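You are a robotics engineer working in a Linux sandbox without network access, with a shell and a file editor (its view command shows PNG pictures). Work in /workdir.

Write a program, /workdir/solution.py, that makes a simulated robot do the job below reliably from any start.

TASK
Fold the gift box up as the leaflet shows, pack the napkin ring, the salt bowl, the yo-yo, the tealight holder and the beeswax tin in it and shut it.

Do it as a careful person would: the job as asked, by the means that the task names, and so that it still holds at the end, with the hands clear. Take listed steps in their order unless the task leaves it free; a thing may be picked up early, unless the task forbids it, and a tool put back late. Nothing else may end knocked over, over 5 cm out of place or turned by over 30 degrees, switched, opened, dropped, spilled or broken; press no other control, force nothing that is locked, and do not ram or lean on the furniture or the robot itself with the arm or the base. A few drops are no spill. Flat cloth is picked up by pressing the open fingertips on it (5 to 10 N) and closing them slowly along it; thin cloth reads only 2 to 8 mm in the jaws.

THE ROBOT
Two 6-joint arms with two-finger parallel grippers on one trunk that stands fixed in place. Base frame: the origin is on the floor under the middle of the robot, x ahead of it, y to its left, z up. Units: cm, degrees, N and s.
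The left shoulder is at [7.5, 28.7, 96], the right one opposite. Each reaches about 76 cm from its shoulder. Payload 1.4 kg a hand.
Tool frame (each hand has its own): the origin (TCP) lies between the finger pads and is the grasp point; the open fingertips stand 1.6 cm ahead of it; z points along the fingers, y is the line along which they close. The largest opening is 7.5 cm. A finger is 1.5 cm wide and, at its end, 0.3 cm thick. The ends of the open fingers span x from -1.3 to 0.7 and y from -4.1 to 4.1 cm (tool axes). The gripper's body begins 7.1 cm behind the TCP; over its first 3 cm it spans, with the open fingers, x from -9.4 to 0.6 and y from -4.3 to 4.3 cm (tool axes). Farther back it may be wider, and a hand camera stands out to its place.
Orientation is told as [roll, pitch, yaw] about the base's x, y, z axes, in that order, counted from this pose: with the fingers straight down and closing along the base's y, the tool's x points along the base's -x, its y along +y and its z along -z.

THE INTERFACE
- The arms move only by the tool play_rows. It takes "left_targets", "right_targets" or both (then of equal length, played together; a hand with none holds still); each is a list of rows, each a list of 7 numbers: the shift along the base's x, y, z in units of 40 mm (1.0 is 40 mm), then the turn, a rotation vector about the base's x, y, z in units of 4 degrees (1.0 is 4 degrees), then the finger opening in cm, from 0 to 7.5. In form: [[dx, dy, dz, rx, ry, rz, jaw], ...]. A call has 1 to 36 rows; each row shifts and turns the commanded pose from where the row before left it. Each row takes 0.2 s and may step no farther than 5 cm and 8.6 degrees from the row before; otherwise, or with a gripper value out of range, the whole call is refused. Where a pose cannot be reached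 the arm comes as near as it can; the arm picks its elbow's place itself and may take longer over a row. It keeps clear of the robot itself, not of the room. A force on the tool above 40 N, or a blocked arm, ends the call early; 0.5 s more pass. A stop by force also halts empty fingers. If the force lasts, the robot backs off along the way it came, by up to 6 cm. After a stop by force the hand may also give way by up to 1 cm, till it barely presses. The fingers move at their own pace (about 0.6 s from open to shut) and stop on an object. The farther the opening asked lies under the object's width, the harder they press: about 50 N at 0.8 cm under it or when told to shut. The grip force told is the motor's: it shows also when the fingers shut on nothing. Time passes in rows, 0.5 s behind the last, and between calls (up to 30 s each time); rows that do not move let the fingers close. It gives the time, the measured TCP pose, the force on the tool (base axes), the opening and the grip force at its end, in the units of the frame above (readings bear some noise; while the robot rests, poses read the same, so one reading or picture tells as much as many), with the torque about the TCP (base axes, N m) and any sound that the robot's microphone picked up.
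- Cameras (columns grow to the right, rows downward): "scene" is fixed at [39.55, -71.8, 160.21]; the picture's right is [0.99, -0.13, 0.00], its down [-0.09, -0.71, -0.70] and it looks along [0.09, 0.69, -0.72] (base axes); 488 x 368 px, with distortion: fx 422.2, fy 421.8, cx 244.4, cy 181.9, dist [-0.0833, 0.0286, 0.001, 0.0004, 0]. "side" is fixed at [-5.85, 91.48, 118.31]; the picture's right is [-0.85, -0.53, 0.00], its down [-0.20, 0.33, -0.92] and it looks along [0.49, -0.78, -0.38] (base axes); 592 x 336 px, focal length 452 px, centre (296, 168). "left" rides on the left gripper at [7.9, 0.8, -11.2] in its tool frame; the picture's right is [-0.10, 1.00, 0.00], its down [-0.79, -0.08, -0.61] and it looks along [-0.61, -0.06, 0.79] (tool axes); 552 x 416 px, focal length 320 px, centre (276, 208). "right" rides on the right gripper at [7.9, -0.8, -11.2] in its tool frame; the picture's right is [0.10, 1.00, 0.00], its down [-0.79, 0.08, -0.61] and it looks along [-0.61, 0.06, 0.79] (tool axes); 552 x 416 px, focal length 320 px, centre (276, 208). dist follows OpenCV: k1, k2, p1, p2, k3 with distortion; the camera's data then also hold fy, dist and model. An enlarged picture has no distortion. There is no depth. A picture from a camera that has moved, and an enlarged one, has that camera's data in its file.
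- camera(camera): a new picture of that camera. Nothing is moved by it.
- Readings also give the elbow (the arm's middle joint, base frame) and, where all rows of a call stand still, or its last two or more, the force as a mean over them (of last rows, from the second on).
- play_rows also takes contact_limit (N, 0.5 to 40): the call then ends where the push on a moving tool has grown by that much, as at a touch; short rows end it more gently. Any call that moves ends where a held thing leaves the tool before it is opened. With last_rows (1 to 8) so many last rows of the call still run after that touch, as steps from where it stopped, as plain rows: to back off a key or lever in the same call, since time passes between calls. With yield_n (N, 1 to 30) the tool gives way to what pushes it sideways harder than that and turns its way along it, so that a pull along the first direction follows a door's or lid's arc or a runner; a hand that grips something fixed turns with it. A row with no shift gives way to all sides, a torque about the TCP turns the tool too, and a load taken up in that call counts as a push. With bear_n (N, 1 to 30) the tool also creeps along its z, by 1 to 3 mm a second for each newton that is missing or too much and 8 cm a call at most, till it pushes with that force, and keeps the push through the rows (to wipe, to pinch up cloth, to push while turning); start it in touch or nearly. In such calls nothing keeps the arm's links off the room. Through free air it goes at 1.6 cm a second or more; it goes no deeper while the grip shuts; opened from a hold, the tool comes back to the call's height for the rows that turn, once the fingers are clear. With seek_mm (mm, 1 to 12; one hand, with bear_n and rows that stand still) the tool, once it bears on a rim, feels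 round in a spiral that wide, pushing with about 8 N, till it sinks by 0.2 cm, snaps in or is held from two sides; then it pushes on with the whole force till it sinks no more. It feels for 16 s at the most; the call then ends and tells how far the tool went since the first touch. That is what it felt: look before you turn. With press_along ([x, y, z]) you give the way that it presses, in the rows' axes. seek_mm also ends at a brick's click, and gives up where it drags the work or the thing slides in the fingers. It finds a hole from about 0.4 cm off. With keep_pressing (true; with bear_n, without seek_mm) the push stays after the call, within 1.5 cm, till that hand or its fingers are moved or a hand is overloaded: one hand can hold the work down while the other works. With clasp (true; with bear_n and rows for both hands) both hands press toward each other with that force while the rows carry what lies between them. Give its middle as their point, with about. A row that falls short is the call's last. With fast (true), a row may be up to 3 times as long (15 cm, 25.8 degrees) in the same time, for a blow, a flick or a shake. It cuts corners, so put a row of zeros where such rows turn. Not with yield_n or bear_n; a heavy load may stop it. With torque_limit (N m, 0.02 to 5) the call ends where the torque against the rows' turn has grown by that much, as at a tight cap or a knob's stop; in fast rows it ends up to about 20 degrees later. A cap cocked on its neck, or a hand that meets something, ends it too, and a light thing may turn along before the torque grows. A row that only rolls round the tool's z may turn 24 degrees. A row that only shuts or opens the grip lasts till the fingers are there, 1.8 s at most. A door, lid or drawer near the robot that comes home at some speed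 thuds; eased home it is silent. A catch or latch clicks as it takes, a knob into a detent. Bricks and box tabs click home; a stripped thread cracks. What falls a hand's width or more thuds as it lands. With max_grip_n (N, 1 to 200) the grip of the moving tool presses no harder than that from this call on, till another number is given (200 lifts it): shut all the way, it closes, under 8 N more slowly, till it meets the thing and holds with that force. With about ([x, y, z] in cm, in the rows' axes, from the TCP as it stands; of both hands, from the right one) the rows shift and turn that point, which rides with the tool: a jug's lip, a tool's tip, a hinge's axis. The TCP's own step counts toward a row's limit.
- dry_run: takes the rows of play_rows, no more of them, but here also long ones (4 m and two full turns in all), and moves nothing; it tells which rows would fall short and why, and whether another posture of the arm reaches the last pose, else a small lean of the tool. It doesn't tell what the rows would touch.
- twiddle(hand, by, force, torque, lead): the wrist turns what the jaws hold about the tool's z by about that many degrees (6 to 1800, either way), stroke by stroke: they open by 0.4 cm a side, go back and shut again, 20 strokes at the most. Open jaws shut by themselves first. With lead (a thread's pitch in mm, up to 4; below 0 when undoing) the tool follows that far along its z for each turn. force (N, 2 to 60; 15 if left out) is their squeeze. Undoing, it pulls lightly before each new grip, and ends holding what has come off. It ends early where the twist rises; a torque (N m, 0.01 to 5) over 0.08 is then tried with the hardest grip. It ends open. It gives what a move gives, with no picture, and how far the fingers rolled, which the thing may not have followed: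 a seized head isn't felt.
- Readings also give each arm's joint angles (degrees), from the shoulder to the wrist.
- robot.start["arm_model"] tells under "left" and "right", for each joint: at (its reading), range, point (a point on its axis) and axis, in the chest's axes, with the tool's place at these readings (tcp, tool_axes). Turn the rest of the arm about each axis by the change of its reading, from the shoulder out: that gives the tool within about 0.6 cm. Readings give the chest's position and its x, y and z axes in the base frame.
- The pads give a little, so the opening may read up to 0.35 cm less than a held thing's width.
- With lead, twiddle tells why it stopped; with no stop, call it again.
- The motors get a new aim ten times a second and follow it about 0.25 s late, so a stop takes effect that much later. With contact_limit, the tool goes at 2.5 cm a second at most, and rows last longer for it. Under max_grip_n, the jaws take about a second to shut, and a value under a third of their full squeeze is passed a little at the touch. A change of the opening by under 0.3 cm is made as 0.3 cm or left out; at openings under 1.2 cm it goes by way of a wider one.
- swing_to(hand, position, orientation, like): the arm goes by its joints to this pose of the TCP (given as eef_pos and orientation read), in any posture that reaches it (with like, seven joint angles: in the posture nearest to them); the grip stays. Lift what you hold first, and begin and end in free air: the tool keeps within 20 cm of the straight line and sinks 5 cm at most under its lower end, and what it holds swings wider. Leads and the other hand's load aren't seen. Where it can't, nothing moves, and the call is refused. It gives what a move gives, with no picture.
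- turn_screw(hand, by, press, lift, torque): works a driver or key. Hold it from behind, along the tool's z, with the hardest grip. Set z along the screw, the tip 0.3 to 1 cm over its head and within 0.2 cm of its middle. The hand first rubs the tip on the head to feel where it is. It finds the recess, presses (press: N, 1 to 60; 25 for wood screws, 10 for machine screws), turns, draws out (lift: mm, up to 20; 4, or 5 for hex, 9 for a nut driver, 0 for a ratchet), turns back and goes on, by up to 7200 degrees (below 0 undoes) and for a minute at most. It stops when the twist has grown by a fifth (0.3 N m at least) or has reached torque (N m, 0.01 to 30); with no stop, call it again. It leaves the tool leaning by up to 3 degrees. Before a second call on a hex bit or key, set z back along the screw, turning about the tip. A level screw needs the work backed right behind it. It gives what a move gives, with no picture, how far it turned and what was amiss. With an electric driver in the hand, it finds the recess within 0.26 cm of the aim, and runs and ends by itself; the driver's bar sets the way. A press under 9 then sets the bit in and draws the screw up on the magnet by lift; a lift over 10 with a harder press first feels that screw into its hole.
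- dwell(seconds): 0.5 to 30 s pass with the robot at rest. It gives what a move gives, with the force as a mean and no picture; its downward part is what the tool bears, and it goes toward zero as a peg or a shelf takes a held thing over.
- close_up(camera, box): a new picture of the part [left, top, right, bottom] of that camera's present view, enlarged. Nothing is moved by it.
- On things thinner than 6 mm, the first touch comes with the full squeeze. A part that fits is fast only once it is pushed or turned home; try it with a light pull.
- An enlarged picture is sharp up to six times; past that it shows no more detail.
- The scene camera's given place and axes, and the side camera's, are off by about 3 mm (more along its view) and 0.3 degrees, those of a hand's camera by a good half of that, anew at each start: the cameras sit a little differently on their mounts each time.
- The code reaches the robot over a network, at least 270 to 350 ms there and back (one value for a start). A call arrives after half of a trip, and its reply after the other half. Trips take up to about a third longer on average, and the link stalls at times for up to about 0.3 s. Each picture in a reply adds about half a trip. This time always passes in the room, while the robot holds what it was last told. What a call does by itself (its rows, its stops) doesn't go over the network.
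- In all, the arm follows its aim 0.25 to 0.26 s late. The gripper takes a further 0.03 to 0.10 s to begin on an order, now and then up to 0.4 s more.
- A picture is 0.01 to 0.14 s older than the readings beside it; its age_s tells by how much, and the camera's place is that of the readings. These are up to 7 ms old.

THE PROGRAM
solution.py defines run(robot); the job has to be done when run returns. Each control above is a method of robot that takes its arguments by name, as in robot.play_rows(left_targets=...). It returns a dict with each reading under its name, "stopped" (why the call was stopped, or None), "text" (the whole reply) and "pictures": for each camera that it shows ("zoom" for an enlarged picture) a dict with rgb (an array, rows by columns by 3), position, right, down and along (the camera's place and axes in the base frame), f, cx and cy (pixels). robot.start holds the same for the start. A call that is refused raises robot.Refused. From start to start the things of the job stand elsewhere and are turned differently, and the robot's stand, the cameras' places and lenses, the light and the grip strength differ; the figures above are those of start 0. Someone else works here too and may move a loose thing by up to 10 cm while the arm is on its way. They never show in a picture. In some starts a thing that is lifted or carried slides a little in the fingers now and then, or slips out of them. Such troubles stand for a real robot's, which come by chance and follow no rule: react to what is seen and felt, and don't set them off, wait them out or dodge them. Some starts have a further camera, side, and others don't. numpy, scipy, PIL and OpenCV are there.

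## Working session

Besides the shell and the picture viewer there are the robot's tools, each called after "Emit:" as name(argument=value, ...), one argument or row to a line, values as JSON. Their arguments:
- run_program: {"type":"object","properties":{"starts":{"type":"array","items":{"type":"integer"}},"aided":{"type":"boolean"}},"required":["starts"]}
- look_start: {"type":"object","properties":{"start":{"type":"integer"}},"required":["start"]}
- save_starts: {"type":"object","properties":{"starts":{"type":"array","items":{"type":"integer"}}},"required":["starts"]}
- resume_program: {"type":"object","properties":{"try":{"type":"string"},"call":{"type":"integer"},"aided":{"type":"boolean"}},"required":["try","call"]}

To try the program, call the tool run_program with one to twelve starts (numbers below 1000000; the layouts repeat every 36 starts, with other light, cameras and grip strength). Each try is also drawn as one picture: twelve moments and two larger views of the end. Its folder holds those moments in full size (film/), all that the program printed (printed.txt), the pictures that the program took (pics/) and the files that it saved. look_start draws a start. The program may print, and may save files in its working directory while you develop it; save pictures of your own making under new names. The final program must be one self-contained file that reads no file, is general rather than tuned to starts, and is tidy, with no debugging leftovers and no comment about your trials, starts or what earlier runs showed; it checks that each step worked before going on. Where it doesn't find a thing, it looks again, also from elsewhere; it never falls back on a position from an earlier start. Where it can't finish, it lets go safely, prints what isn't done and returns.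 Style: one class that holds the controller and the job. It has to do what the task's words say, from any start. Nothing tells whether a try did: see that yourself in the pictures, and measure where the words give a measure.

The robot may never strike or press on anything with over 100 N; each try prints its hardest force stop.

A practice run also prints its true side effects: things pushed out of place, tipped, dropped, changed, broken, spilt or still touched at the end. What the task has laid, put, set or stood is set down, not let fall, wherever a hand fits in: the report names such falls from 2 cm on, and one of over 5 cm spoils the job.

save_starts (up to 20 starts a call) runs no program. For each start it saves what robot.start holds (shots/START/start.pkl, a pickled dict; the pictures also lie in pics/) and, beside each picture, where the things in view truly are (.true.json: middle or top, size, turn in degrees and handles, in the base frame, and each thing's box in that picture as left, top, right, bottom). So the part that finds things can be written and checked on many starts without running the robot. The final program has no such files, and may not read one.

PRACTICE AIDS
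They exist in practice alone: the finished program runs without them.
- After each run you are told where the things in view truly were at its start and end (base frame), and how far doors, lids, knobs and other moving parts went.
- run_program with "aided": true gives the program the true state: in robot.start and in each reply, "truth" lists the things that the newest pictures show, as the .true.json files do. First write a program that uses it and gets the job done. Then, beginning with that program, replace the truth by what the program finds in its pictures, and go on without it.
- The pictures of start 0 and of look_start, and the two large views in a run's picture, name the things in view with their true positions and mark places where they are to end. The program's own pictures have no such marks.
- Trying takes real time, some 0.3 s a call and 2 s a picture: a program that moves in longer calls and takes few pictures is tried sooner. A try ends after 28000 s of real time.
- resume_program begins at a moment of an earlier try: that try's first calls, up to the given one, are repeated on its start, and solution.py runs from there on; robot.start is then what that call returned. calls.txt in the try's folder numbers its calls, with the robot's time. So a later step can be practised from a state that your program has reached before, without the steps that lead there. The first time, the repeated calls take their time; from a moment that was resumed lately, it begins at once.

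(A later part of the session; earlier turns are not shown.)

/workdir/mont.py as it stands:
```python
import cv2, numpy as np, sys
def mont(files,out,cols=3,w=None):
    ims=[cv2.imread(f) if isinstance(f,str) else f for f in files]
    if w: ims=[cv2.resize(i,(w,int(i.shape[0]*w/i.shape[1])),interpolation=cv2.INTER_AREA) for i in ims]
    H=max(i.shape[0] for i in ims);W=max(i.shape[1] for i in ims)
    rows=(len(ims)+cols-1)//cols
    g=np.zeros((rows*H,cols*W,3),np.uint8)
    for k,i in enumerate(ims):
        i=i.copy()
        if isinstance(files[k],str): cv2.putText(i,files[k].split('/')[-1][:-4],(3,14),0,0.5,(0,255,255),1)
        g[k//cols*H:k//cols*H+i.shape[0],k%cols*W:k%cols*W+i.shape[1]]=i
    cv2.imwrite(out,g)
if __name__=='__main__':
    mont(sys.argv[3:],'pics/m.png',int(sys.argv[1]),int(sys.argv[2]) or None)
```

View /workdir/pics/m.png

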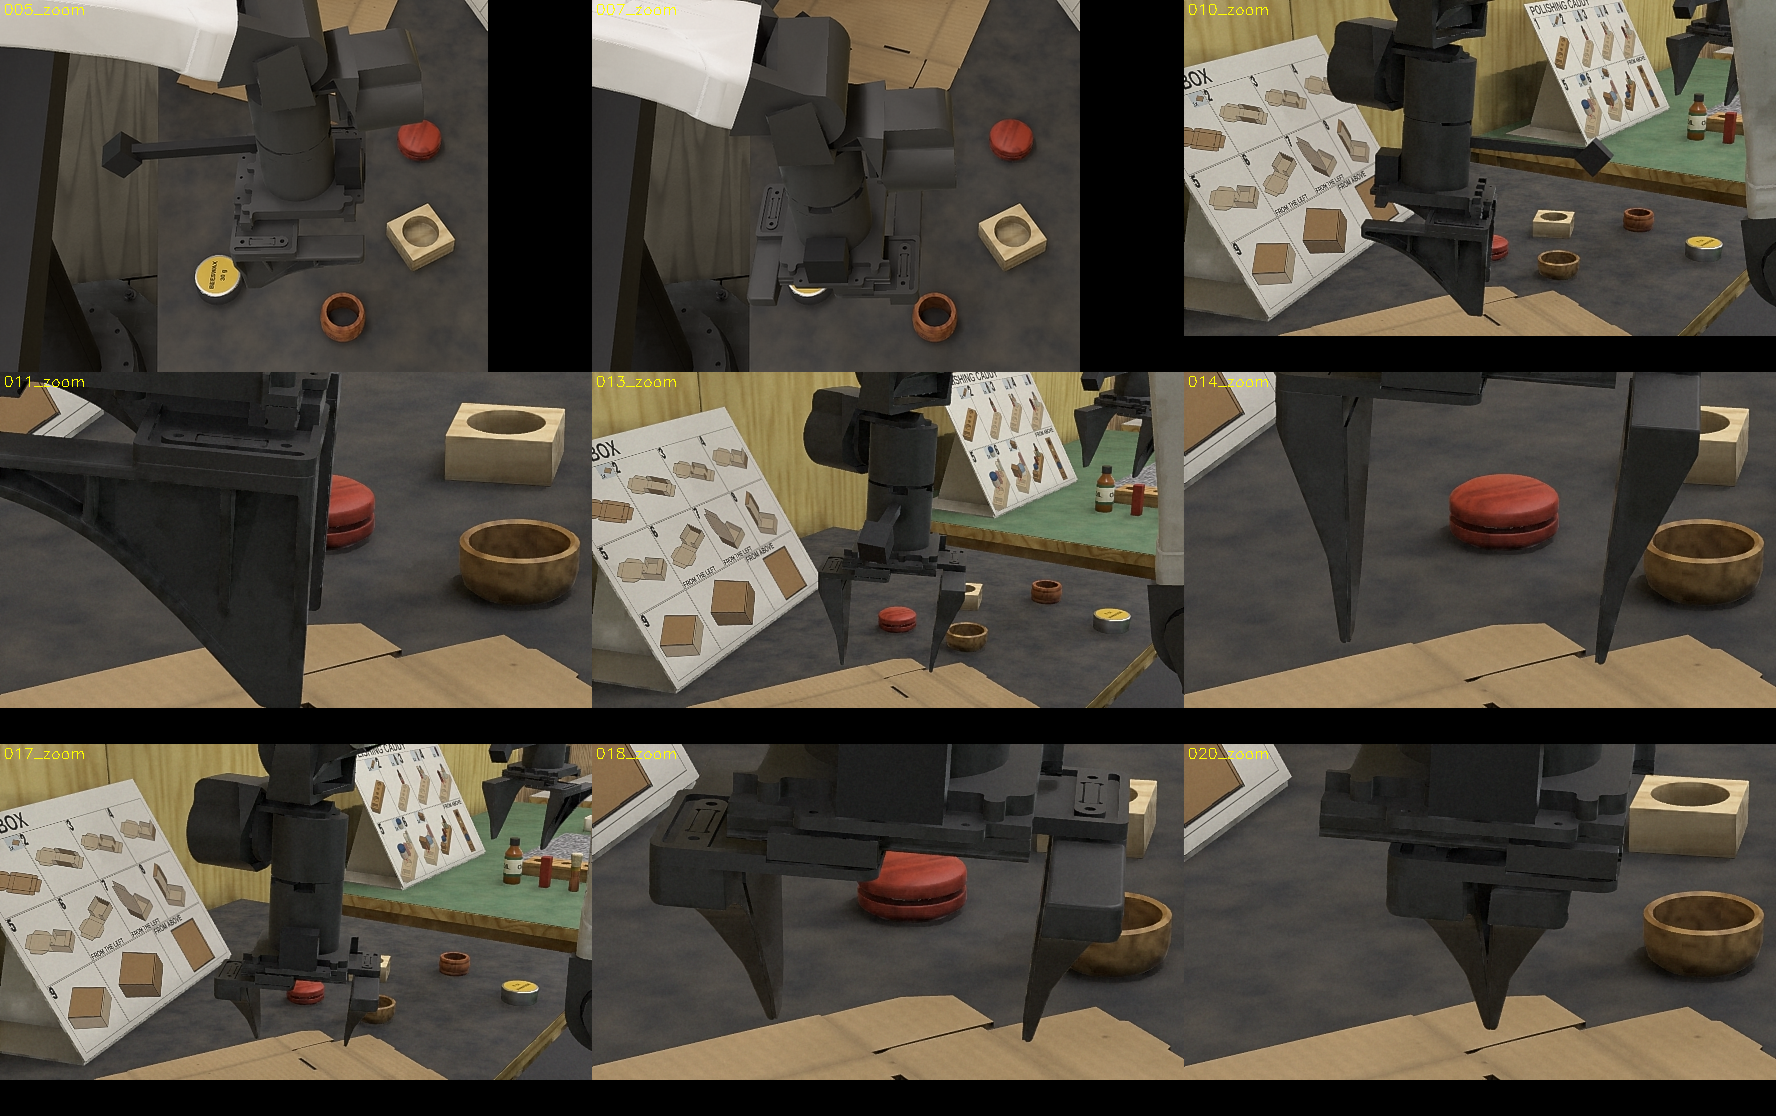

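```bash
cd /workdir; cat > rect.py <<'E'
import cv2, numpy as np, json
def load(f):
    c=json.load(open(f[:-4]+'.json')); c={k:(np.array(v) if isinstance(v,list) else v) for k,v in c.items()}; c['rgb']=cv2.imread(f)[:,:,::-1].copy(); return c
def proj(c,P):
    d=P-c['position']; z=d@c['along']; x=(d@c['right'])/z; y=(d@c['down'])/z
    if 'dist' in c:
        k1,k2,p1,p2,k3=c['dist']; r=x*x+y*y; g=1+k1*r+k2*r*r+k3*r**3
        x,y=x*g+2*p1*x*y+p2*(r+2*x*x),y*g+p1*(r+2*y*y)+2*p2*x*y
    return np.stack([c['cx']+c['f']*x,c['cy']+c.get('fy',c['f'])*y],-1)
def rect(c,ctr,yaw,xr,yr,s,z=74.3):
    y=np.radians(yaw); ex=np.array([np.cos(y),np.sin(y),0]); ey=np.array([-np.sin(y),np.cos(y),0])
    U,V=np.meshgrid(np.arange(xr[0],xr[1],1/s),np.arange(yr[1],yr[0],-1/s))
    P=np.array([ctr[0],ctr[1],z])+U[...,None]*ex+V[...,None]*ey
    m=proj(c,P).astype(np.float32)-0.5
    return cv2.remap(c['rgb'],m[...,0],m[...,1],cv2.INTER_CUBIC)
if __name__=='__main__':
    out=[]
    for k,(a,b) in zip((1,2,3),((-22,0),(-2,20),(18,40))):
        c=load(f'runs/005_start0/pics/00{k}_zoom.png')
        im=rect(c,(45.5,22),-27,(-17,17),(a,b),25)[:,:,::-1].copy()
        for x in range(-16,17,2):
            cv2.line(im,((x+17)*25,0),((x+17)*25,8),(0,255,255)); cv2.putText(im,str(x),((x+17)*25-8,20),0,0.35,(0,255,255))
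        for y in range(a,b,2):
            cv2.line(im,(0,(b-y)*25),(8,(b-y)*25),(0,255,255)); cv2.putText(im,str(y),(10,(b-y)*25+4),0,0.35,(0,255,255))
        out.append(im)
    cv2.imwrite('pics/m.png',np.vstack(out[::-1]))
E
python3 rect.py
```

```text
(no output)
```

View /workdir/pics/m.png

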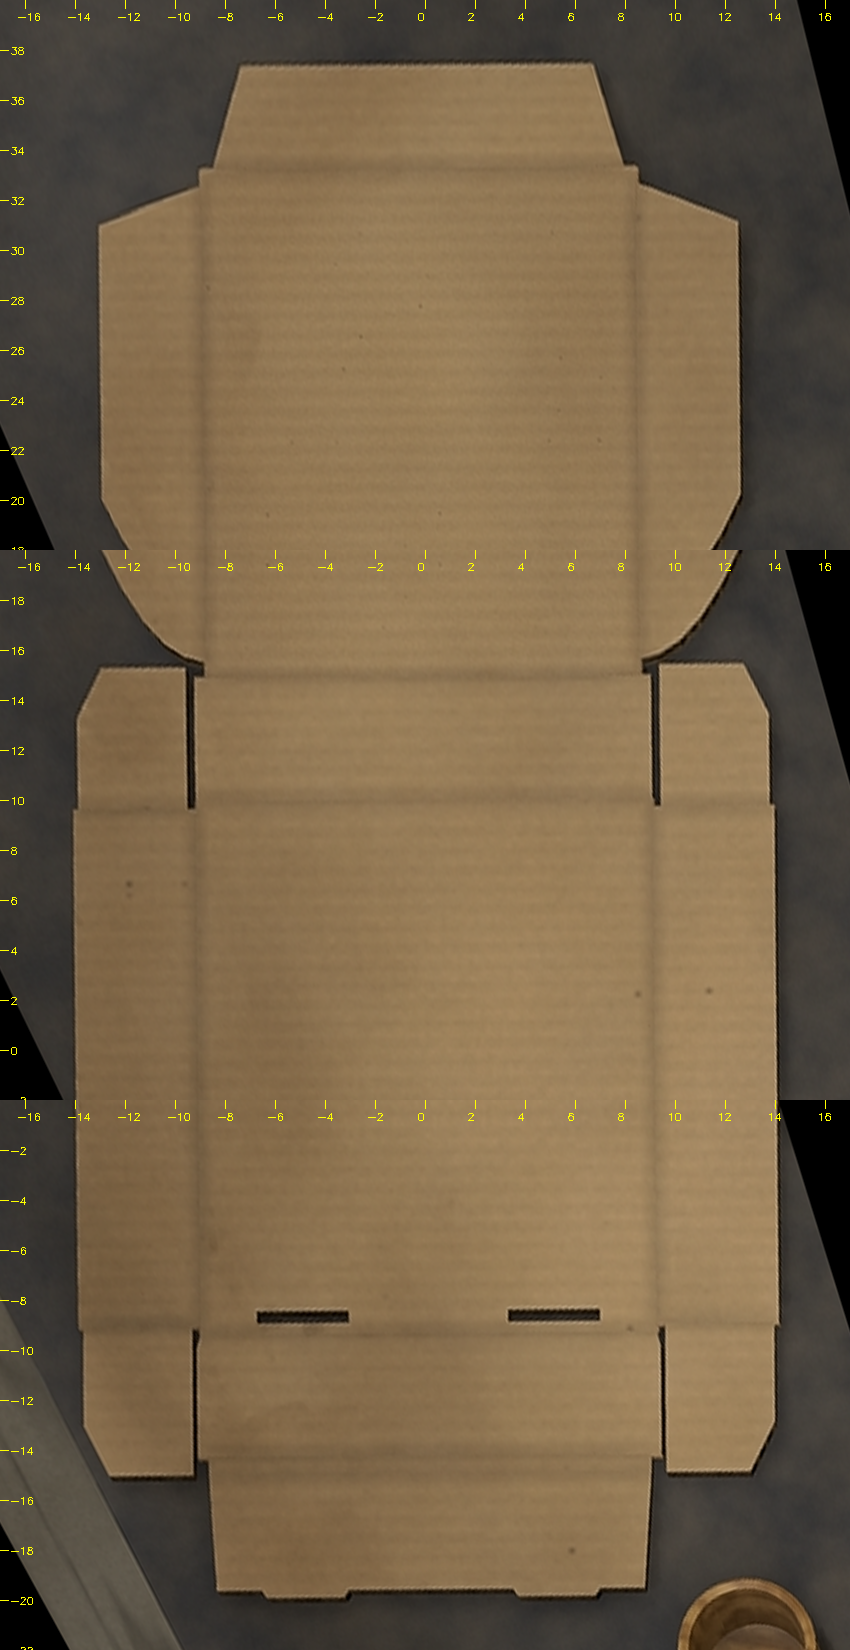

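```bash
cd /workdir; mkdir -p dev; cat > dev/base.py <<'E'
import numpy as np, cv2, time, pickle
from scipy.spatial.transform import Rotation as Rot
from scipy.optimize import least_squares
np.set_printoptions(precision=2,suppress=True,linewidth=200)
R0=np.diag([-1.,1,-1])
def rv(v): return Rot.from_rotvec(v).as_matrix()
def lg(R): return Rot.from_matrix(R).as_rotvec()
def unit(v): v=np.asarray(v,float); return v/np.linalg.norm(v)
def rot(ax,deg): return rv(unit(ax)*np.radians(deg))
def T(R=np.eye(3),p=(0,0,0)):
    M=np.eye(4); M[:3,:3]=R; M[:3,3]=p; return M
def inv(M): return T(M[:3,:3].T,-M[:3,:3].T@M[:3,3])
def ap(M,P): return np.asarray(P,float)@M[:3,:3].T+M[:3,3]
def rpy2R(o): return Rot.from_euler('xyz',o,degrees=True).as_matrix()@R0
def R2rpy(R): return Rot.from_matrix(R@R0).as_euler('xyz',degrees=True)
def frame(z,x=None,y=None):
    z=unit(z)
    if x is not None:
        y=unit(np.cross(z,x)); x=np.cross(y,z)
    else:
        x=unit(np.cross(y,z)); y=np.cross(z,x)
    return np.stack([x,y,z],1)
J=[0,1,3,4,5,6]
class Kin:
    def __init__(s,start,h):
        m=start['arm_model'][h]; C=T(np.array(start['chest axes']).T,start['chest position'])
        s.at=np.array(m['at'])[J]; s.rng=np.array(m['range'])[J]
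        s.pt=ap(C,np.array(m['point'])[J]); s.ax=np.array([unit(C[:3,:3]@m['axis'][j]) for j in J])
        s.M=C@T(Rot.from_matrix(np.array(m['tool_axes']).T).as_matrix(),m['tcp'])
    def chain(s,q):
        M=np.eye(4); P=[];A=[];L=[]
        for i in range(6):
            P.append(ap(M,s.pt[i])); A.append(M[:3,:3]@s.ax[i])
            R=cv2.Rodrigues(s.ax[i]*np.radians(q[i]-s.at[i]))[0]; M=M@T(R,s.pt[i]-R@s.pt[i]); L.append(M)
        return M@s.M,np.array(P),np.array(A),L
    def fk(s,q): return s.chain(q)[0]
def proj(c,P):
    d=np.asarray(P)-c['position']; z=d@c['along']; x=(d@c['right'])/z; y=(d@c['down'])/z
    if 'dist' in c:
        k1,k2,p1,p2,k3=c['dist']; r=x*x+y*y; g=1+k1*r+k2*r*r+k3*r**3
        x,y=x*g+2*p1*x*y+p2*(r+2*x*x),y*g+p1*(r+2*y*y)+2*p2*x*y
    return np.stack([c['cx']+c['f']*x,c['cy']+c.get('fy',c['f'])*y],-1)
def camT(c): return T(Rot.from_matrix(np.stack([c['right'],c['down'],c['along']],1)).as_matrix(),c['position'])
E
python3 - <<'E'
import sys; sys.path.insert(0,'/workdir/dev')
from base import *
for s in (0,1,2):
  st=pickle.load(open(f'/workdir/shots/{s}/start.pkl','rb'))
  for h in('left','right'):
    k=Kin(st,h)
    M,P,A,L=k.chain([0,0,90,0,90,0]); print(h,k.at,st['chest position']); 
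    if s<2: print(np.c_[P,A]);print(M[:3])
    print(np.round(inv(T(rpy2R(st[h+'_orientation']),st[h+'_eef_pos']))@camT(st['pictures'][h]),3)[:3].tolist(),st['pictures'][h]['f'])
st=pickle.load(open(f'/workdir/shots/0/start.pkl','rb'))
k=Kin(st,'left'); M=k.fk([-7.7, 4.4, 123.7, 52.3, 90.2, 113.8]); print(M[:3,3],R2rpy(M[:3,:3]))
E
```

```text
left [40.56 10.57 84.46 85.25 90.4  40.52] [-0.01, -0.0, 96.0]
[[  6.    30.    91.91   0.     0.    -1.  ]
 [  8.    30.    96.     0.     1.     0.  ]
 [  8.    30.   122.4    0.     1.     0.  ]
 [ 32.5   29.99 128.4    0.     1.    -0.  ]
 [ 39.9   30.   132.35   0.    -0.     1.  ]
 [ 43.43  29.99 128.4   -1.     0.     0.  ]]
[[ -0.     0.     1.    56.52]
 [  0.     1.    -0.    30.  ]
 [ -1.     0.    -0.   124.  ]]
[[-0.097, -0.787, -0.61, 7.991], [0.995, -0.077, -0.06, 0.684], [0.0, -0.613, 0.79, -11.204]] 319.6
right [-38.76   4.02  95.46  80.05  90.81 -38.49] [-0.01, -0.0, 96.0]
[[  5.98 -30.    91.91   0.     0.     1.  ]
 [  7.98 -30.    96.     0.     1.     0.  ]
 [  7.99 -30.   122.4    0.     1.    -0.  ]
 [ 32.49 -30.01 128.4    0.     1.    -0.  ]
 [ 39.89 -30.   132.35  -0.     0.    -1.  ]
 [ 43.42 -30.01 128.41   1.    -0.    -0.  ]]
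[[  0.     0.     1.    56.52]
 [  0.     1.    -0.   -30.01]
 [ -1.     0.     0.   124.01]]
[[0.097, -0.788, -0.608, 7.876], [0.995, 0.077, 0.059, -0.829], [0.0, -0.611, 0.791, -11.315]] 319.6
left [43.13 15.33 85.17 79.19 89.97 43.12] [-0.01, 0.01, 95.99]
[[  6.    30.01  91.9    0.     0.    -1.  ]
 [  8.    30.01  95.99   0.     1.     0.  ]
 [  7.99  30.01 122.39   0.     1.    -0.  ]
 [ 32.5   30.   128.38   0.     1.     0.  ]
 [ 39.89  30.01 132.33   0.    -0.     1.  ]
 [ 43.43  30.   128.39  -1.     0.     0.  ]]
[[ -0.     0.     1.    56.52]
 [  0.     1.    -0.    30.  ]
 [ -1.     0.    -0.   123.98]]
[[-0.098, -0.787, -0.609, 7.941], [0.995, -0.078, -0.06, 0.891], [-0.001, -0.612, 0.791, -11.161]] 319.6
right [27.9  10.55 93.02 76.54 89.77 27.94] [-0.01, 0.01, 95.99]
[[  5.98 -29.99  91.9    0.     0.     1.  ]
 [  7.99 -29.99  95.99   0.     1.     0.  ]
 [  7.99 -29.99 122.39   0.     1.     0.  ]
 [ 32.48 -30.   128.39   0.     1.     0.  ]
 [ 39.88 -30.   132.34   0.     0.    -1.  ]
 [ 43.41 -30.   128.39   1.    -0.     0.  ]]
[[  0.     0.     1.    56.51]
 [ -0.     1.    -0.   -30.  ]
 [ -1.    -0.     0.   123.99]]
[[0.096, -0.788, -0.609, 7.97], [0.995, 0.076, 0.059, -0.761], [-0.0, -0.611, 0.791, -11.315]] 319.6
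left [21.5  21.57 85.6  73.17 89.81 21.42] [-0.0, 0.02, 95.99]
[[-0.097, -0.787, -0.61, 7.95], [0.995, -0.076, -0.06, 0.886], [0.001, -0.613, 0.79, -11.235]] 319.6
right [29.69 13.48 89.35 77.29 89.65 29.5 ] [-0.0, 0.02, 95.99]
[[0.097, -0.786, -0.61, 7.982], [0.995, 0.077, 0.06, -0.793], [-0.0, -0.613, 0.79, -11.291]] 319.6
[34.89 29.89 87.87] [  0.29  -0.35 121.49]
```

```bash
cd /workdir; python3 - <<'E'
s=open('dev/base.py').read()
a=s.index('class Kin:'); b=s.index('def proj')
new='''SG={'left':1,'right':-1}
LO=np.array([-148,-88,2,-88,2,-118.]); HI=np.array([173,118,175,88,178,118.])
FA=np.hypot(24.5,6); FB=np.degrees(np.arctan2(6,24.5))
def Rx(a): c,s=np.cos(np.radians(a)),np.sin(np.radians(a)); return np.array([[1,0,0],[0,c,-s],[0,s,c]])
def Ry(a): c,s=np.cos(np.radians(a)),np.sin(np.radians(a)); return np.array([[c,0,s],[0,1,0],[-s,0,c]])
def Rz(a): c,s=np.cos(np.radians(a)),np.sin(np.radians(a)); return np.array([[c,-s,0],[s,c,0],[0,0,1]])
def chain(h,q):
    g=SG[h]
    L=[T(Rz(-g*q[0]),(5.99,30*g,96))]
    for R,p in ((Ry(q[1]),(2,0,0)),(Ry(q[2]-90),(0,0,26.4)),(Ry(q[3]),(24.5,0,6)),(Rz(g*(q[4]-90)),(7.4,0,0)),(Rx(-g*q[5]),(0,0,0)),(Ry(90),(16.62,0,-4.4))):
        L.append(L[-1]@T(R,p))
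    return L
def fk(h,q): return chain(h,q)[-1]
def ik(h,M):
    """joint angles and the least margin to a limit (deg); negative if out of reach"""
    g=SG[h]; w=ap(M,(-4.4,0,-16.62))-(5.99,30*g,96)
    a=np.degrees(np.arctan2(w[1],w[0])); R=Rz(-a)@M[:3,:3]@Ry(-90); z=R[:,0]
    b=np.degrees(np.arcsin(np.clip(z[1],-1,1))); ph=np.degrees(np.arctan2(-z[2],z[0]))
    if ph<-90: ph+=360
    X=Rz(-b)@Ry(-ph)@R; r=np.degrees(np.arctan2(X[2,1],X[1,1]))
    u=np.hypot(w[0],w[1])-2-7.4*np.cos(np.radians(ph)); v=w[2]+7.4*np.sin(np.radians(ph)); d=np.hypot(u,v)
    e=np.degrees(np.arccos(np.clip((d*d-26.4**2-FA**2)/(2*26.4*FA),-1,1)))
    q2=np.degrees(np.arctan2(u,v)-np.arctan2(FA*np.sin(np.radians(e)),26.4+FA*np.cos(np.radians(e))))
    q3=e+FB
    q=np.array([-g*a,q2,q3,ph-q2-q3+90,90+g*b,-g*r])
    return q,min(np.min(q-LO),np.min(HI-q),(26.4+FA-0.3-d)*8)
'''
open('dev/base.py','w').write(s[:a]+new+s[b:])
E
cat > dev/ctl0.py <<'E'
HANDS=('left','right')
class Ctl:
    def __init__(s,robot):
        s.r=robot; s.last=robot.start; s.jaw={h:7.5 for h in HANDS}
        s.cmd={h:s.read(h) for h in HANDS}; s.log=[]
    def read(s,h): return T(rpy2R(s.last[h+'_orientation']),s.last[h+'_eef_pos'])
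    def q(s,h): return np.array(s.last[h+'_joint angles'])[J]
    def swing(s,h,M):
        q,m=ik(h,M)
        s.last=s.r.swing_to(hand=h,position=M[:3,3].tolist(),orientation=R2rpy(M[:3,:3]).tolist(),like=np.insert(q,2,0).tolist()); s.cmd[h]=M.copy()
    def move(s,h,M,step=3,deg=6,hold=0,**kw):
        d=M[:3,3]-s.cmd[h][:3,3]; w=np.degrees(lg(M[:3,:3]@s.cmd[h][:3,:3].T))
        n=int(max(1,np.ceil(np.linalg.norm(d)/step),np.ceil(np.linalg.norm(w)/deg)))
        s.last=s.r.play_rows(**{h+'_targets':[[*(d/n/4),*(w/n/4),s.jaw[h]]]*n+[[0]*6+[s.jaw[h]]]*hold},**kw); s.cmd[h]=M.copy()
    def pic(s,h):
        r=s.r.camera(camera=h); c=r['pictures'][h]
        s.log.append(dict(h=h,c=c,st={k:v for k,v in s.last.items() if k!='pictures'},cmd={k:v.copy() for k,v in s.cmd.items()},truth=r.get('truth')))
        return c
def boxpose(truth):
    d={t['name']:t for t in truth}; c=np.array(d['gift box']['centre'])
    ref={'left side':(-9.15,0),'right side':(9.15,0),'front wall':(0,-9.65),'back wall':(0,9.65)}
    ref2={'left side':(-11.62,0),'right side':(11.62,0),'front wall':(0,-12.12),'back wall':(0,12.11),'inner wall':(0,-17.67),'wall top':(0,-14.92),'left front ear':(-11.6,-12.25),'right front ear':(11.6,-12.25),'left back ear':(-11.6,12.07),'left lid wing':(-10.61,24.03)}
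    A=[(0,0)];B=[c[:2]]
    flat=all(abs(t.get('now',0))<1 for t in truth)
    for k,v in ref.items():
        if 'gift box '+k in d: A.append(v);B.append(d['gift box '+k]['pivot'][:2])
    for k,v in ref2.items():
        if flat and 'gift box '+k in d: A.append(v);B.append(d['gift box '+k]['centre'][:2])
    A=np.array(A)@[1,1j];B=np.array(B)@[1,1j]
    y=np.angle(np.sum((B-B.mean())*np.conj(A-A.mean()))) if len(A)>2 else np.radians(d['gift box']['yaw']); o=B.mean()-A.mean()*np.exp(1j*y)
    return T(Rz(np.degrees(y)),(o.real,o.imag,74.0))
E
cat > dev/e1.py <<'E'
def run(robot):
    s=Ctl(robot); B=boxpose(robot.start['truth']); rng=np.random.default_rng(1)
    CAM={h:inv(s.read(h))@camT(robot.start['pictures'][h]) for h in HANDS}
    for h in HANDS:
        home=s.read(h); n=0
        while n<24:
            tgt=ap(B,(rng.uniform(-8,8),rng.uniform(-15,15),0))
            q=np.array([rng.uniform(-40,70),rng.uniform(-10,70),rng.uniform(30,140),rng.uniform(-30,85),rng.uniform(40,140),rng.uniform(-110,110)])
            M=fk(h,q); C=M@CAM[h]; p=ap(inv(C),tgt)
            if not(18<p[2]<40 and abs(p[0]/p[2])<0.15 and -0.4<p[1]/p[2]<-0.1): continue
            if min(ap(M,[(0,0,2),(-10,6,-7),(-10,-6,-7),(9,0,-11)])[:,2])<82 or M[0,3]>55 or M[0,3]<22: continue
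            try: s.swing(h,M)
            except robot.Refused as e: print(e); continue
            n+=1
            if n%2:
                M=M.copy(); M[:3,3]+=rng.uniform(-2,2,3); s.move(h,M,hold=1)
            else: s.last=robot.dwell(seconds=0.5)
            s.pic(h); E=s.read(h)
            print(h,n,s.q(h),E[:3,3]-M[:3,3],np.degrees(lg(E[:3,:3]@M[:3,:3].T)),s.last[h+'_contact_force'],s.last['stopped'])
        s.swing(h,fk(h,[-30,0,90,80,90,0]))
    pickle.dump((B,s.log),open('log.pkl','wb'))
E
cat dev/base.py dev/ctl0.py dev/e1.py > solution.py; cd dev; python3 -c "
from base import *
for h in SG:
    q=[20,30,100,40,60,50]; print(ik(h,fk(h,q)))
M=fk('left',[-7.7, 4.4, 123.7, 52.3, 90.2, 113.8]); print(M[:3,3],R2rpy(M[:3,:3]))
M=fk('right',[-38.8,   4.02,  95.46,  80.05,  90.81, -38.49]); print(M[:3,3],R2rpy(M[:3,:3]))
"
```

```text
(array([ 20.,  30., 100.,  40.,  60.,  50.]), np.float64(48.00000000000003))
(array([ 20.,  30., 100.,  40.,  60.,  50.]), np.float64(48.00000000000003))
[34.88 29.9  87.88] [  0.29  -0.34 121.5 ]
[ 24.2  -48.46 100.21] [-0.93  0.14 -0.31]
```

Emit:
run_program(
  starts=[7,1],
  aided=true,
)

```text
start 7: the program ran to its end; ended at 170 s after 146 calls; force stops 0; side effects: none; picture: runs/006_start7/film.png
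truly, at the start (base frame, cm): gift box middle [42.7, 7.7, 74.1], turned 23.0 degrees; napkin ring middle [27.1, -15.5, 75.2], turned 51.0 degrees; gift box inside top [42.7, 7.9, 74.3], turned 23.0 degrees; salt bowl middle [35.4, -21.7, 75.2], turned -157.0 degrees; yo-yo middle [56.1, -23.1, 75.2], turned 11.0 degrees; tealight holder middle [25.9, -23.5, 75.2], turned -94.0 degrees; beeswax tin middle [42.2, -41.3, 75.0], turned 75.0 degrees; gift box left side middle [32.1, 3.1, 74.1], turned to 0.0 degrees (shut 90.0, open 0.0); gift box left front ear middle [37.0, -8.1, 74.1], turned to -0.0 degrees (shut 90.0, open 0.0); gift box left back ear middle [27.3, 14.2, 74.1], turned to 0.0 degrees (shut 90.0, open 0.0); gift box front wall middle [47.6, -3.4, 74.1], turned to -0.0 degrees (shut 90.0, open 0.0); gift box back wall middle [37.9, 18.8, 74.1], turned to -0.0 degrees (shut 90.0, open 0.0); gift box wall top middle [48.7, -6.0, 74.1], turned to -0.0 degrees (shut 90.0, open 0.0); gift box inner wall middle [49.8, -8.5, 74.1], turned to 0.0 degrees (shut 90.0, open 0.0); gift box left lid wing middle [23.5, 25.6, 74.1], turned to 0.0 degrees (shut 90.0, open 0.0); gift box right side middle [53.4, 12.3, 74.1], turned to 0.0 degrees (shut 90.0, open 0.0)
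truly, at the end (base frame, cm): gift box middle [42.7, 7.7, 74.1], turned 23.0 degrees; napkin ring middle [27.1, -15.5, 75.2], turned 51.0 degrees; gift box inside top [42.7, 7.9, 74.3], turned 23.0 degrees; salt bowl middle [35.4, -21.7, 75.2], turned -157.0 degrees; yo-yo middle [56.1, -23.1, 75.2], turned 11.0 degrees; tealight holder middle [25.9, -23.5, 75.2], turned -94.0 degrees; beeswax tin middle [42.2, -41.3, 75.0], turned 75.0 degrees; gift box lid flap middle [28.9, 39.7, 74.1], turned to 0.0 degrees (shut 90.0, open 0.0); gift box lid middle [33.3, 29.5, 74.1], turned to 0.0 degrees (shut 90.0, open 0.0); gift box right lid wing middle [43.0, 34.0, 74.1], turned to 0.0 degrees (shut 90.0, open 0.0); gift box left lid wing middle [23.5, 25.6, 74.1], turned to 0.0 degrees (shut 90.0, open 0.0); gift box back wall middle [37.9, 18.8, 74.1], turned to -0.0 degrees (shut 90.0, open 0.0); gift box right back ear middle [48.6, 23.4, 74.1], turned to 0.0 degrees (shut 90.0, open 0.0); gift box left back ear middle [27.3, 14.2, 74.1], turned to 0.0 degrees (shut 90.0, open 0.0)
truly, parts that move: gift box left side turns from 90 (shut) to 0 (open) degrees: 0 at the start, 0 to 0 on the way, 0 at the end; gift box left front ear turns from 90 (shut) to 0 (open) degrees: -0 at the start, -0 to -0 on the way, -0 at the end; gift box left back ear turns from 90 (shut) to 0 (open) degrees: 0 at the start, 0 to 0 on the way, 0 at the end; gift box front wall turns from 90 (shut) to 0 (open) degrees: -0 at the start, -0 to -0 on the way, -0 at the end; gift box back wall turns from 90 (shut) to 0 (open) degrees: -0 at the start, -0 to -0 on the way, -0 at the end; gift box wall top turns from 90 (shut) to 0 (open) degrees: -0 at the start, -0 to -0 on the way, -0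 at the end; gift box inner wall turns from 90 (shut) to 0 (open) degrees: 0 at the start, 0 to 0 on the way, 0 at the end; gift box left lid wing turns from 90 (shut) to 0 (open) degrees: 0 at the start, 0 to 0 on the way, 0 at the end
] [0.2, -0.4, 0.2] None
right 2 [ 19.3  -7.9 138.4  14.3  74.6 -90.4] [0.09 0.08 0.03] [-0.11  0.24 -0.05] [0.6, 0.8, 0.6] None
right 3 [ 15.1  59.2  44.1  83.3  54.3 -60.9] [-0.03  0.03  0.14] [-0.12 -0.52  0.06] [-1.4, -0.4, -0.5] None
right 4 [ 25.   38.5  83.2  49.2  60.5 -98.2] [-0.05  0.04 -0.27] [-0.1   0.63 -0.11] [0.5, 0.3, -0.5] None
right 5 [ 50.4  50.2  48.   78.5 116.9  75.6] [-0.22  0.13 -0.02] [0.24 0.16 0.17] [-0.7, -1.2, -0.4] None
right 6 [ 60.2  45.3  44.7  73.7 109.9 -29.4] [ 0.04 -0.16 -0.39] [-0.44  0.07 -0.4 ] [0.7, -0.1, -0.1] None
right 7 [48.5 56.5 57.9 52.2 72.5  2.6] [-0.09 -0.17 -0.36] [-0.1   0.31  0.18] [4.1, 3.8, -0.2] None
right 8 [  14.8    8.4  130.3    0.6   69.5 -107.6] [-0.06  0.01 -0.24] [-0.17  0.35 -0.05] [0.3, 0.1, -0.2] None
right 9 [44.4  8.8 91.6 63.8 87.3 46.1] [-0.16 -0.01  0.  ] [0.13 0.08 0.05] [-2.1, -1.7, -0.7] None
right 10 [ 14.4  19.9 109.6  36.1  46.8  49.1] [ 0.26 -0.02  0.16] [-0.33 -0.91  0.1 ] [0.6, -0.1, -0.3] None
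right 11 [ 61.   57.4  40.7  65.5 117.   55.6] [-0.34  0.27  0.13] [ 0.22 -0.07  0.62] [-4.1, -5.1, -0.4] None
right 12 [ 60.1  40.4  86.2  63.2 134.2   9. ] [-0.11  0.03 -0.3 ] [-0.29  0.4   0.03] [-0.8, -0.2, -0.4] None
right 13 [ 59.7   6.7 128.5   2.6  91.   28.3] [ 0.07  0.12 -0.03] [-0.19 -0.15  0.08] [0.0, -0.9, 0.7] None
right 14 [ 11.4  18.2 103.8  37.2  66.6  71.4] [ 0.   -0.08  0.03] [-0.36 -0.57 -0.01] [-0.6, -0.6, 0.3] None
right 15 [ 53.8  28.3  96.1  28.8 119.5  98. ] [-0.19 -0.12  0.04] [-0.14  0.1  -0.18] [-1.4, -0.6, 0.3] None
right 16 [  37.2   65.1   33.9   82.    53.6 -100.3] [-0.04  0.07  0.26] [-0.1  -0.24  0.23] [-1.9, -0.7, -0.3] None
right 17 [ 24.3  47.9  68.   45.8  52.7 -79.6] [-0.12  0.02 -0.51] [-0.42  0.35 -0.16] [-2.9, 0.1, -0.5] None
right 18 [ 8.1 29.3 96.8 59.  52.9  9.2] [-0.01 -0.04 -0.17] [-0.15  0.18  0.07] [0.6, 0.3, -0.7] None
right 19 [ 28.3  31.5  85.1  62.2  79.1 -45.2] [-0.05  0.13 -0.35] [-0.21  0.67 -0.  ] [1.8, 0.6, 0.8] None
right 20 [40.3 32.3 69.5 83.1 84.3 88.1] [0.05 0.01 0.09] [0.23 0.07 0.2 ] [-0.3, 0.5, 0.3] None
right 21 [ 28.9  11.3 118.3  14.8  97.7 -80.5] [-0.05  0.06 -0.14] [-0.11  0.28  0.02] [1.4, 0.9, -0.7] None
right 22 [54.1 49.  52.2 67.8 90.3 47.3] [0.   0.03 0.25] [-0.01 -0.16  0.19] [-0.5, -0.9, 0.2] None
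right 23 [ 16.8  39.1  87.6  47.4  49.3 -71.1] [-0.04 -0.09  0.23] [-0.13 -0.43 -0.25] [-0.5, -1.4, 1.1] None
right 24 [56.7 40.  60.8 65.9 96.8 38.9] [-0.18  0.03 -0.12] [-0.06  0.28  0.25] [-0.8, -0.9, -0.7] None

start 1: the program ran to its end; ended at 173 s after 146 calls; force stops 0; side effects: none; picture: runs/006_start1/film.png
truly, at the start (base frame, cm): gift box middle [41.5, 17.9, 74.1], turned 3.0 degrees; napkin ring middle [30.8, -15.1, 75.2], turned -86.0 degrees; gift box inside top [41.5, 18.0, 74.3], turned 3.0 degrees; salt bowl middle [46.0, -10.5, 75.2], turned 121.0 degrees; yo-yo middle [60.6, -4.0, 75.2], turned -72.0 degrees; tealight holder middle [44.5, -21.2, 75.2], turned -61.0 degrees; beeswax tin middle [33.2, -22.7, 75.0], turned 74.0 degrees; gift box left front ear middle [30.7, 4.9, 74.1], turned to -0.0 degrees (shut 90.0, open 0.0); gift box left side middle [29.9, 17.2, 74.1], turned to 0.0 degrees (shut 90.0, open 0.0); gift box front wall middle [42.3, 5.7, 74.1], turned to -0.0 degrees (shut 90.0, open 0.0); gift box wall top middle [42.4, 3.0, 74.1], turned to -0.0 degrees (shut 90.0, open 0.0); gift box inner wall middle [42.6, 0.2, 74.1], turned to 0.0 degrees (shut 90.0, open 0.0); gift box left back ear middle [29.2, 29.2, 74.1], turned to 0.0 degrees (shut 90.0, open 0.0); gift box back wall middle [40.8, 30.0, 74.1], turned to -0.0 degrees (shut 90.0, open 0.0); gift box right front ear middle [53.9, 6.3, 74.1], turned to -0.0 degrees (shut 90.0, open 0.0); gift box right side middle [53.1, 18.6, 74.1], turned to 0.0 degrees (shut 90.0, open 0.0)
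truly, at the end (base frame, cm): gift box middle [41.5, 17.9, 74.1], turned 3.0 degrees; napkin ring middle [30.8, -15.1, 75.2], turned -86.0 degrees; gift box inside top [41.5, 18.0, 74.3], turned 3.0 degrees; salt bowl middle [46.0, -10.5, 75.2], turned 121.0 degrees; yo-yo middle [60.6, -4.0, 75.2], turned -72.0 degrees; tealight holder middle [44.5, -21.2, 75.2], turned -61.0 degrees; beeswax tin middle [33.2, -22.7, 75.0], turned 74.0 degrees; gift box left lid wing middle [29.5, 41.2, 74.1], turned to 0.0 degrees (shut 90.0, open 0.0); gift box lid middle [40.1, 41.5, 74.1], turned to 0.0 degrees (shut 90.0, open 0.0); gift box left back ear middle [29.2, 29.2, 74.1], turned to 0.0 degrees (shut 90.0, open 0.0); gift box lid flap middle [39.4, 52.7, 74.1], turned to 0.0 degrees (shut 90.0, open 0.0); gift box back wall middle [40.8, 30.0, 74.1], turned to -0.0 degrees (shut 90.0, open 0.0); gift box right lid wing middle [50.7, 42.5, 74.1], turned to 0.0 degrees (shut 90.0, open 0.0); gift box left side middle [29.9, 17.2, 74.1], turned to 0.0 degrees (shut 90.0, open 0.0); gift box right back ear middle [52.4, 30.6, 74.1], turned to 0.0 degrees (shut 90.0, open 0.0)
truly, parts that move: gift box left front ear turns from 90 (shut) to 0 (open) degrees: -0 at the start, -0 to -0 on the way, -0 at the end; gift box left side turns from 90 (shut) to 0 (open) degrees: 0 at the start, 0 to 0 on the way, 0 at the end; gift box front wall turns from 90 (shut) to 0 (open) degrees: -0 at the start, -0 to -0 on the way, -0 at the end; gift box wall top turns from 90 (shut) to 0 (open) degrees: -0 at the start, -0 to -0 on the way, -0 at the end; gift box inner wall turns from 90 (shut) to 0 (open) degrees: 0 at the start, 0 to 0 on the way, 0 at the end; gift box left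 back ear turns from 90 (shut) to 0 (open) degrees: 0 at the start, 0 to 0 on the way, 0 at the end; gift box back wall turns from 90 (shut) to 0 (open) degrees: -0 at the start, -0 to -0 on the way, -0 at the end; gift box right front ear turns from 90 (shut) to 0 (open) degrees: -0 at the start, -0 to -0 on the way, -0 at the end
04 -0.15] [-0.24  0.32 -0.11] [0.8, 0.8, 0.1] None
right 2 [ 62.7  24.6  92.3  51.2 116.8 -40.9] [-0.03  0.    0.02] [ 0.3   0.07 -0.16] [-0.3, -0.3, -0.4] None
right 3 [34.3 59.  64.4 50.8 40.4 66.1] [-0.1  -0.19 -0.64] [-0.36  0.53  0.08] [-0.1, 0.4, -0.7] None
right 4 [ 36.2  21.3 133.8  -7.7  60.6  88.7] [ 0.17  0.01 -0.09] [-0.1   0.3   0.29] [0.8, 0.2, 0.4] None
right 5 [ 67.3  34.6  86.2  50.3 127.9  72.6] [-0.04  0.03  0.12] [0.16 0.38 0.07] [0.3, 0.8, -0.7] None
right 6 [ 65.3  25.8  83.3  70.  117.3  90.2] [-0.07  0.11 -0.05] [-0.16 -0.41  0.34] [-0.6, -0.3, -0.3] None
right 7 [ 52.5   4.1 129.7   8.9 101.7  96.4] [ 0.03 -0.12  0.26] [-0.    0.09  0.27] [0.4, -0.4, 0.3] None
right 8 [33.7 65.3 45.  66.3 40.5 70.6] [0.01 0.01 0.19] [-0.15 -0.18 -0.06] [-0.7, -0.6, 0.3] None
right 9 [ 57.5  16.   97.6  47.4 108.1  68.5] [ 0.08  0.07 -0.22] [0.2  0.02 0.26] [0.3, -0.3, -0.2] None
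right 10 [ 31.5  40.1  68.6  53.9  62.  -39.9] [ 0.03 -0.08  0.21] [-0.18 -0.27 -0.44] [-0.3, 0.5, -0.2] None
right 11 [ 45.   19.3 105.8  23.2  72.3   7.9] [ 0.11 -0.06 -0.14] [0.04 0.1  0.2 ] [0.6, 0.4, 0.3] None
right 12 [ 65.3  42.6  71.2  34.8 116.4  77.8] [-0.12  0.08  0.27] [ 0.34 -0.16  0.36] [-0.9, -0.3, -0.1] None
right 13 [17.3 54.1 65.6 68.2 41.5 88.9] [-0.07 -0.1  -0.59] [-0.64  0.55  0.23] [2.5, -0.9, 0.4] None
right 14 [ 48.   52.2  46.3  82.5  98.5 -59.5] [-0.09  0.07 -0.39] [ 0.    0.42 -0.24] [0.4, 0.2, -0.6] None
right 15 [ 55.6  14.3 134.   -4.7 106.9 -69.7] [ 0.09 -0.02  0.18] [0.04 0.28 0.04] [0.1, -0.4, 0.7] None
right 16 [57.  43.3 87.7  6.6 82.2 70. ] [ 0.12 -0.08  0.19] [ 0.17 -0.25 -0.14] [-1.4, -2.0, -0.6] None
right 17 [ 37.8  41.3 102.7  -4.4  46.1  99.6] [0.11 0.08 0.24] [ 0.29 -0.31  0.29] [0.8, -0.1, 1.5] None
right 18 [35.6 18.8 96.9 57.1 74.7 -0.6] [-0.06  0.06 -0.33] [-0.06  0.19 -0.26] [1.0, 0.3, 0.3] None
right 19 [18.9 46.7 65.  65.  43.5 89.6] [ 0.08 -0.2   0.31] [ 0.02 -0.64  0.06] [-0.2, -1.0, -0.5] None
right 20 [47.5 32.9 91.5 34.  77.6 46.1] [-0.03  0.09 -0.24] [-0.    0.32 -0.09] [-0.4, 1.1, 0.7] None
right 21 [ 23.1  14.3 131.1  -7.2  69.2 -41.9] [-0.02 -0.05  0.22] [ 0.15 -0.32 -0.  ] [-0.7, -0.6, -0.1] None
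right 22 [ 66.9  23.1 114.   12.9 125.5  39.8] [-0.08  0.09  0.13] [ 0.41 -0.07  0.31] [-0.5, -0.3, -0.4] None
right 23 [48.8 34.1 82.  26.4 71.   9.5] [ 0.13 -0.13  0.11] [ 0.37 -0.4  -0.18] [-0.9, -1.6, -0.5] None
right 24 [ 68.   55.2  46.   67.4 126.6   8.7] [-0.11  0.03 -0.03] [0.12 0.11 0.28] [-0.3, -1.5, -1.0] None
```

```bash
cd /workdir; ls runs/*start7; cat runs/*start7/printed.txt | awk 'NR%3==0' | cut -c1-150
```

```text
calls.txt
film
film.png
log.pkl
pics
printed.txt
solution.py
left 3 [-34.2  -5.4 134.9  54.9  50.1  35.1] [-0.01 -0.1  -0.08] [ 0.21  0.31 -0.02] [0.0, -0.4, -0.4] None
left 6 [  4.1  10.5 116.1  51.4  64.3  16.3] [ 0.04  0.04 -0.15] [-0.39  0.14  0.01] [0.3, -0.5, -0.6] None
left 9 [ 35.5  51.2  58.2  54.7 100.1 -92.4] [-0.15 -0.05  0.24] [-0.22  0.07 -0.02] [-1.6, 0.7, 0.1] None
left 12 [ -4.6  29.5 106.6  44.   42.1 -64.4] [0.25 0.11 0.17] [ 0.35 -0.51  0.07] [-0.7, 0.2, 0.6] None
left 15 [17.2 10.6 98.1 57.  75.5 20.5] [0.03 0.06 0.03] [-0.19 -0.01  0.06] [-0.2, 1.1, -0.4] None
left 18 [-14.3  20.1 117.9  50.9  40.4  77.9] [ 0.   -0.03 -0.1 ] [ 0.14  0.03 -0.03] [-1.0, 0.1, -0.1] None
left 21 [ 44.7  -4.7 127.8  44.2 108.  -42.7] [-0.04 -0.02  0.1 ] [-0.31  0.22  0.26] [0.4, 0.9, 0.0] None
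left 24 [ -1.    5.6 129.6  23.2  61.8 -45.4] [ 0.08 -0.01 -0.07] [0.12 0.13 0.06] [0.1, -0.2, 0.2] None
right 3 [ 15.1  59.2  44.1  83.3  54.3 -60.9] [-0.03  0.03  0.14] [-0.12 -0.52  0.06] [-1.4, -0.4, -0.5] None
right 6 [ 60.2  45.3  44.7  73.7 109.9 -29.4] [ 0.04 -0.16 -0.39] [-0.44  0.07 -0.4 ] [0.7, -0.1, -0.1] None
right 9 [44.4  8.8 91.6 63.8 87.3 46.1] [-0.16 -0.01  0.  ] [0.13 0.08 0.05] [-2.1, -1.7, -0.7] None
right 12 [ 60.1  40.4  86.2  63.2 134.2   9. ] [-0.11  0.03 -0.3 ] [-0.29  0.4   0.03] [-0.8, -0.2, -0.4] None
right 15 [ 53.8  28.3  96.1  28.8 119.5  98. ] [-0.19 -0.12  0.04] [-0.14  0.1  -0.18] [-1.4, -0.6, 0.3] None
right 18 [ 8.1 29.3 96.8 59.  52.9  9.2] [-0.01 -0.04 -0.17] [-0.15  0.18  0.07] [0.6, 0.3, -0.7] None
right 21 [ 28.9  11.3 118.3  14.8  97.7 -80.5] [-0.05  0.06 -0.14] [-0.11  0.28  0.02] [1.4, 0.9, -0.7] None
right 24 [56.7 40.  60.8 65.9 96.8 38.9] [-0.18  0.03 -0.12] [-0.06  0.28  0.25] [-0.8, -0.9, -0.7] None
```

```bash
cd /workdir; python3 mont.py 3 0 $(ls runs/006_start7/pics/*left.png | sed -n '2p;5p;9p')  $(ls runs/006_start1/pics/*right.png | sed -n '2p;5p;9p'); python3 -c "
import pickle
B,log=pickle.load(open('runs/006_start7/log.pkl','rb'))
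for l in log[::6]: print(l['h'],[t['name'].replace('gift box','') for t in l['truth']])
print([t for t in log[-1]['truth'] if 'lid' in t['name']])
print(list(log[0]['st']))
"
```

```text
left ['', 'napkin ring', ' inside', 'salt bowl', 'yo-yo', 'tealight holder', 'beeswax tin', ' left side', ' left front ear', ' left back ear', ' front wall', ' back wall', ' wall top', ' left lid wing', ' inner wall', ' lid']
left ['', 'napkin ring', ' inside', 'salt bowl', 'yo-yo', 'tealight holder', 'beeswax tin', ' back wall', ' right back ear', ' lid', ' right lid wing', ' right side', ' left back ear', ' left lid wing', ' lid flap', ' left side']
left ['', 'napkin ring', ' inside', 'salt bowl', 'yo-yo', 'tealight holder', 'beeswax tin', ' left back ear', ' back wall', ' left side', ' left lid wing', ' lid', ' right back ear', ' right side', ' right lid wing', ' left front ear']
left ['', 'napkin ring', ' inside', 'salt bowl', 'yo-yo', 'tealight holder', 'beeswax tin', ' lid', ' left lid wing', ' lid flap', ' back wall', ' right lid wing', ' left back ear', ' right back ear', ' left front ear', ' left side']
right ['', 'napkin ring', ' inside', 'salt bowl', 'yo-yo', 'tealight holder', 'beeswax tin', ' left front ear', ' wall top', ' front wall', ' inner wall', ' left side', ' lid flap', ' right front ear', ' lid', ' right lid wing']
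right ['', 'napkin ring', ' inside', 'salt bowl', 'yo-yo', 'tealight holder', 'beeswax tin', ' left side', ' left back ear', ' back wall', ' right side', ' left front ear', ' front wall', ' right back ear', ' left lid wing', ' lid']
right ['', 'napkin ring', ' inside', 'salt bowl', 'yo-yo', 'tealight holder', 'beeswax tin', ' left side', ' left back ear', ' left front ear', ' back wall', ' left lid wing', ' front wall', ' lid', ' wall top', ' lid flap']
right ['', 'napkin ring', ' inside', 'salt bowl', 'yo-yo', 'tealight holder', 'beeswax tin', ' left front ear', ' inner wall', ' wall top', ' front wall', ' left side', ' right front ear', ' lid flap', ' right side', ' left back ear']
[{'name': 'gift box left lid wing', 'centre': [23.5, 25.6, 74.1], 'handles': [[21.8, 26.1, 74.1]], 'moves': 'turns', 'axis': [-0.4, 0.92, 0.0], 'pivot': [25.3, 26.0, 74.1], 'now': 0.0, 'shut_open': [90.0, 0.0]}, {'name': 'gift box lid', 'centre': [33.3, 29.5, 74.1], 'moves': 'turns', 'axis': [0.92, 0.4, 0.0], 'pivot': [37.0, 21.1, 74.1], 'now': 0.0, 'shut_open': [90.0, 0.0]}]
['stopped', 'text', 'time_s', 'left_eef_pos', 'left_orientation', 'left_contact_force', 'left_ft_torque', 'left_gripper_width', 'left_gripper_force', 'left_joint angles', 'left_elbow', 'right_eef_pos', 'right_orientation', 'right_contact_force', 'right_ft_torque', 'right_gripper_width', 'right_gripper_force', 'right_joint angles', 'right_elbow', "left joints allow a turn about the tool's z of", 'chest position', 'chest axes', 'truth']
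```

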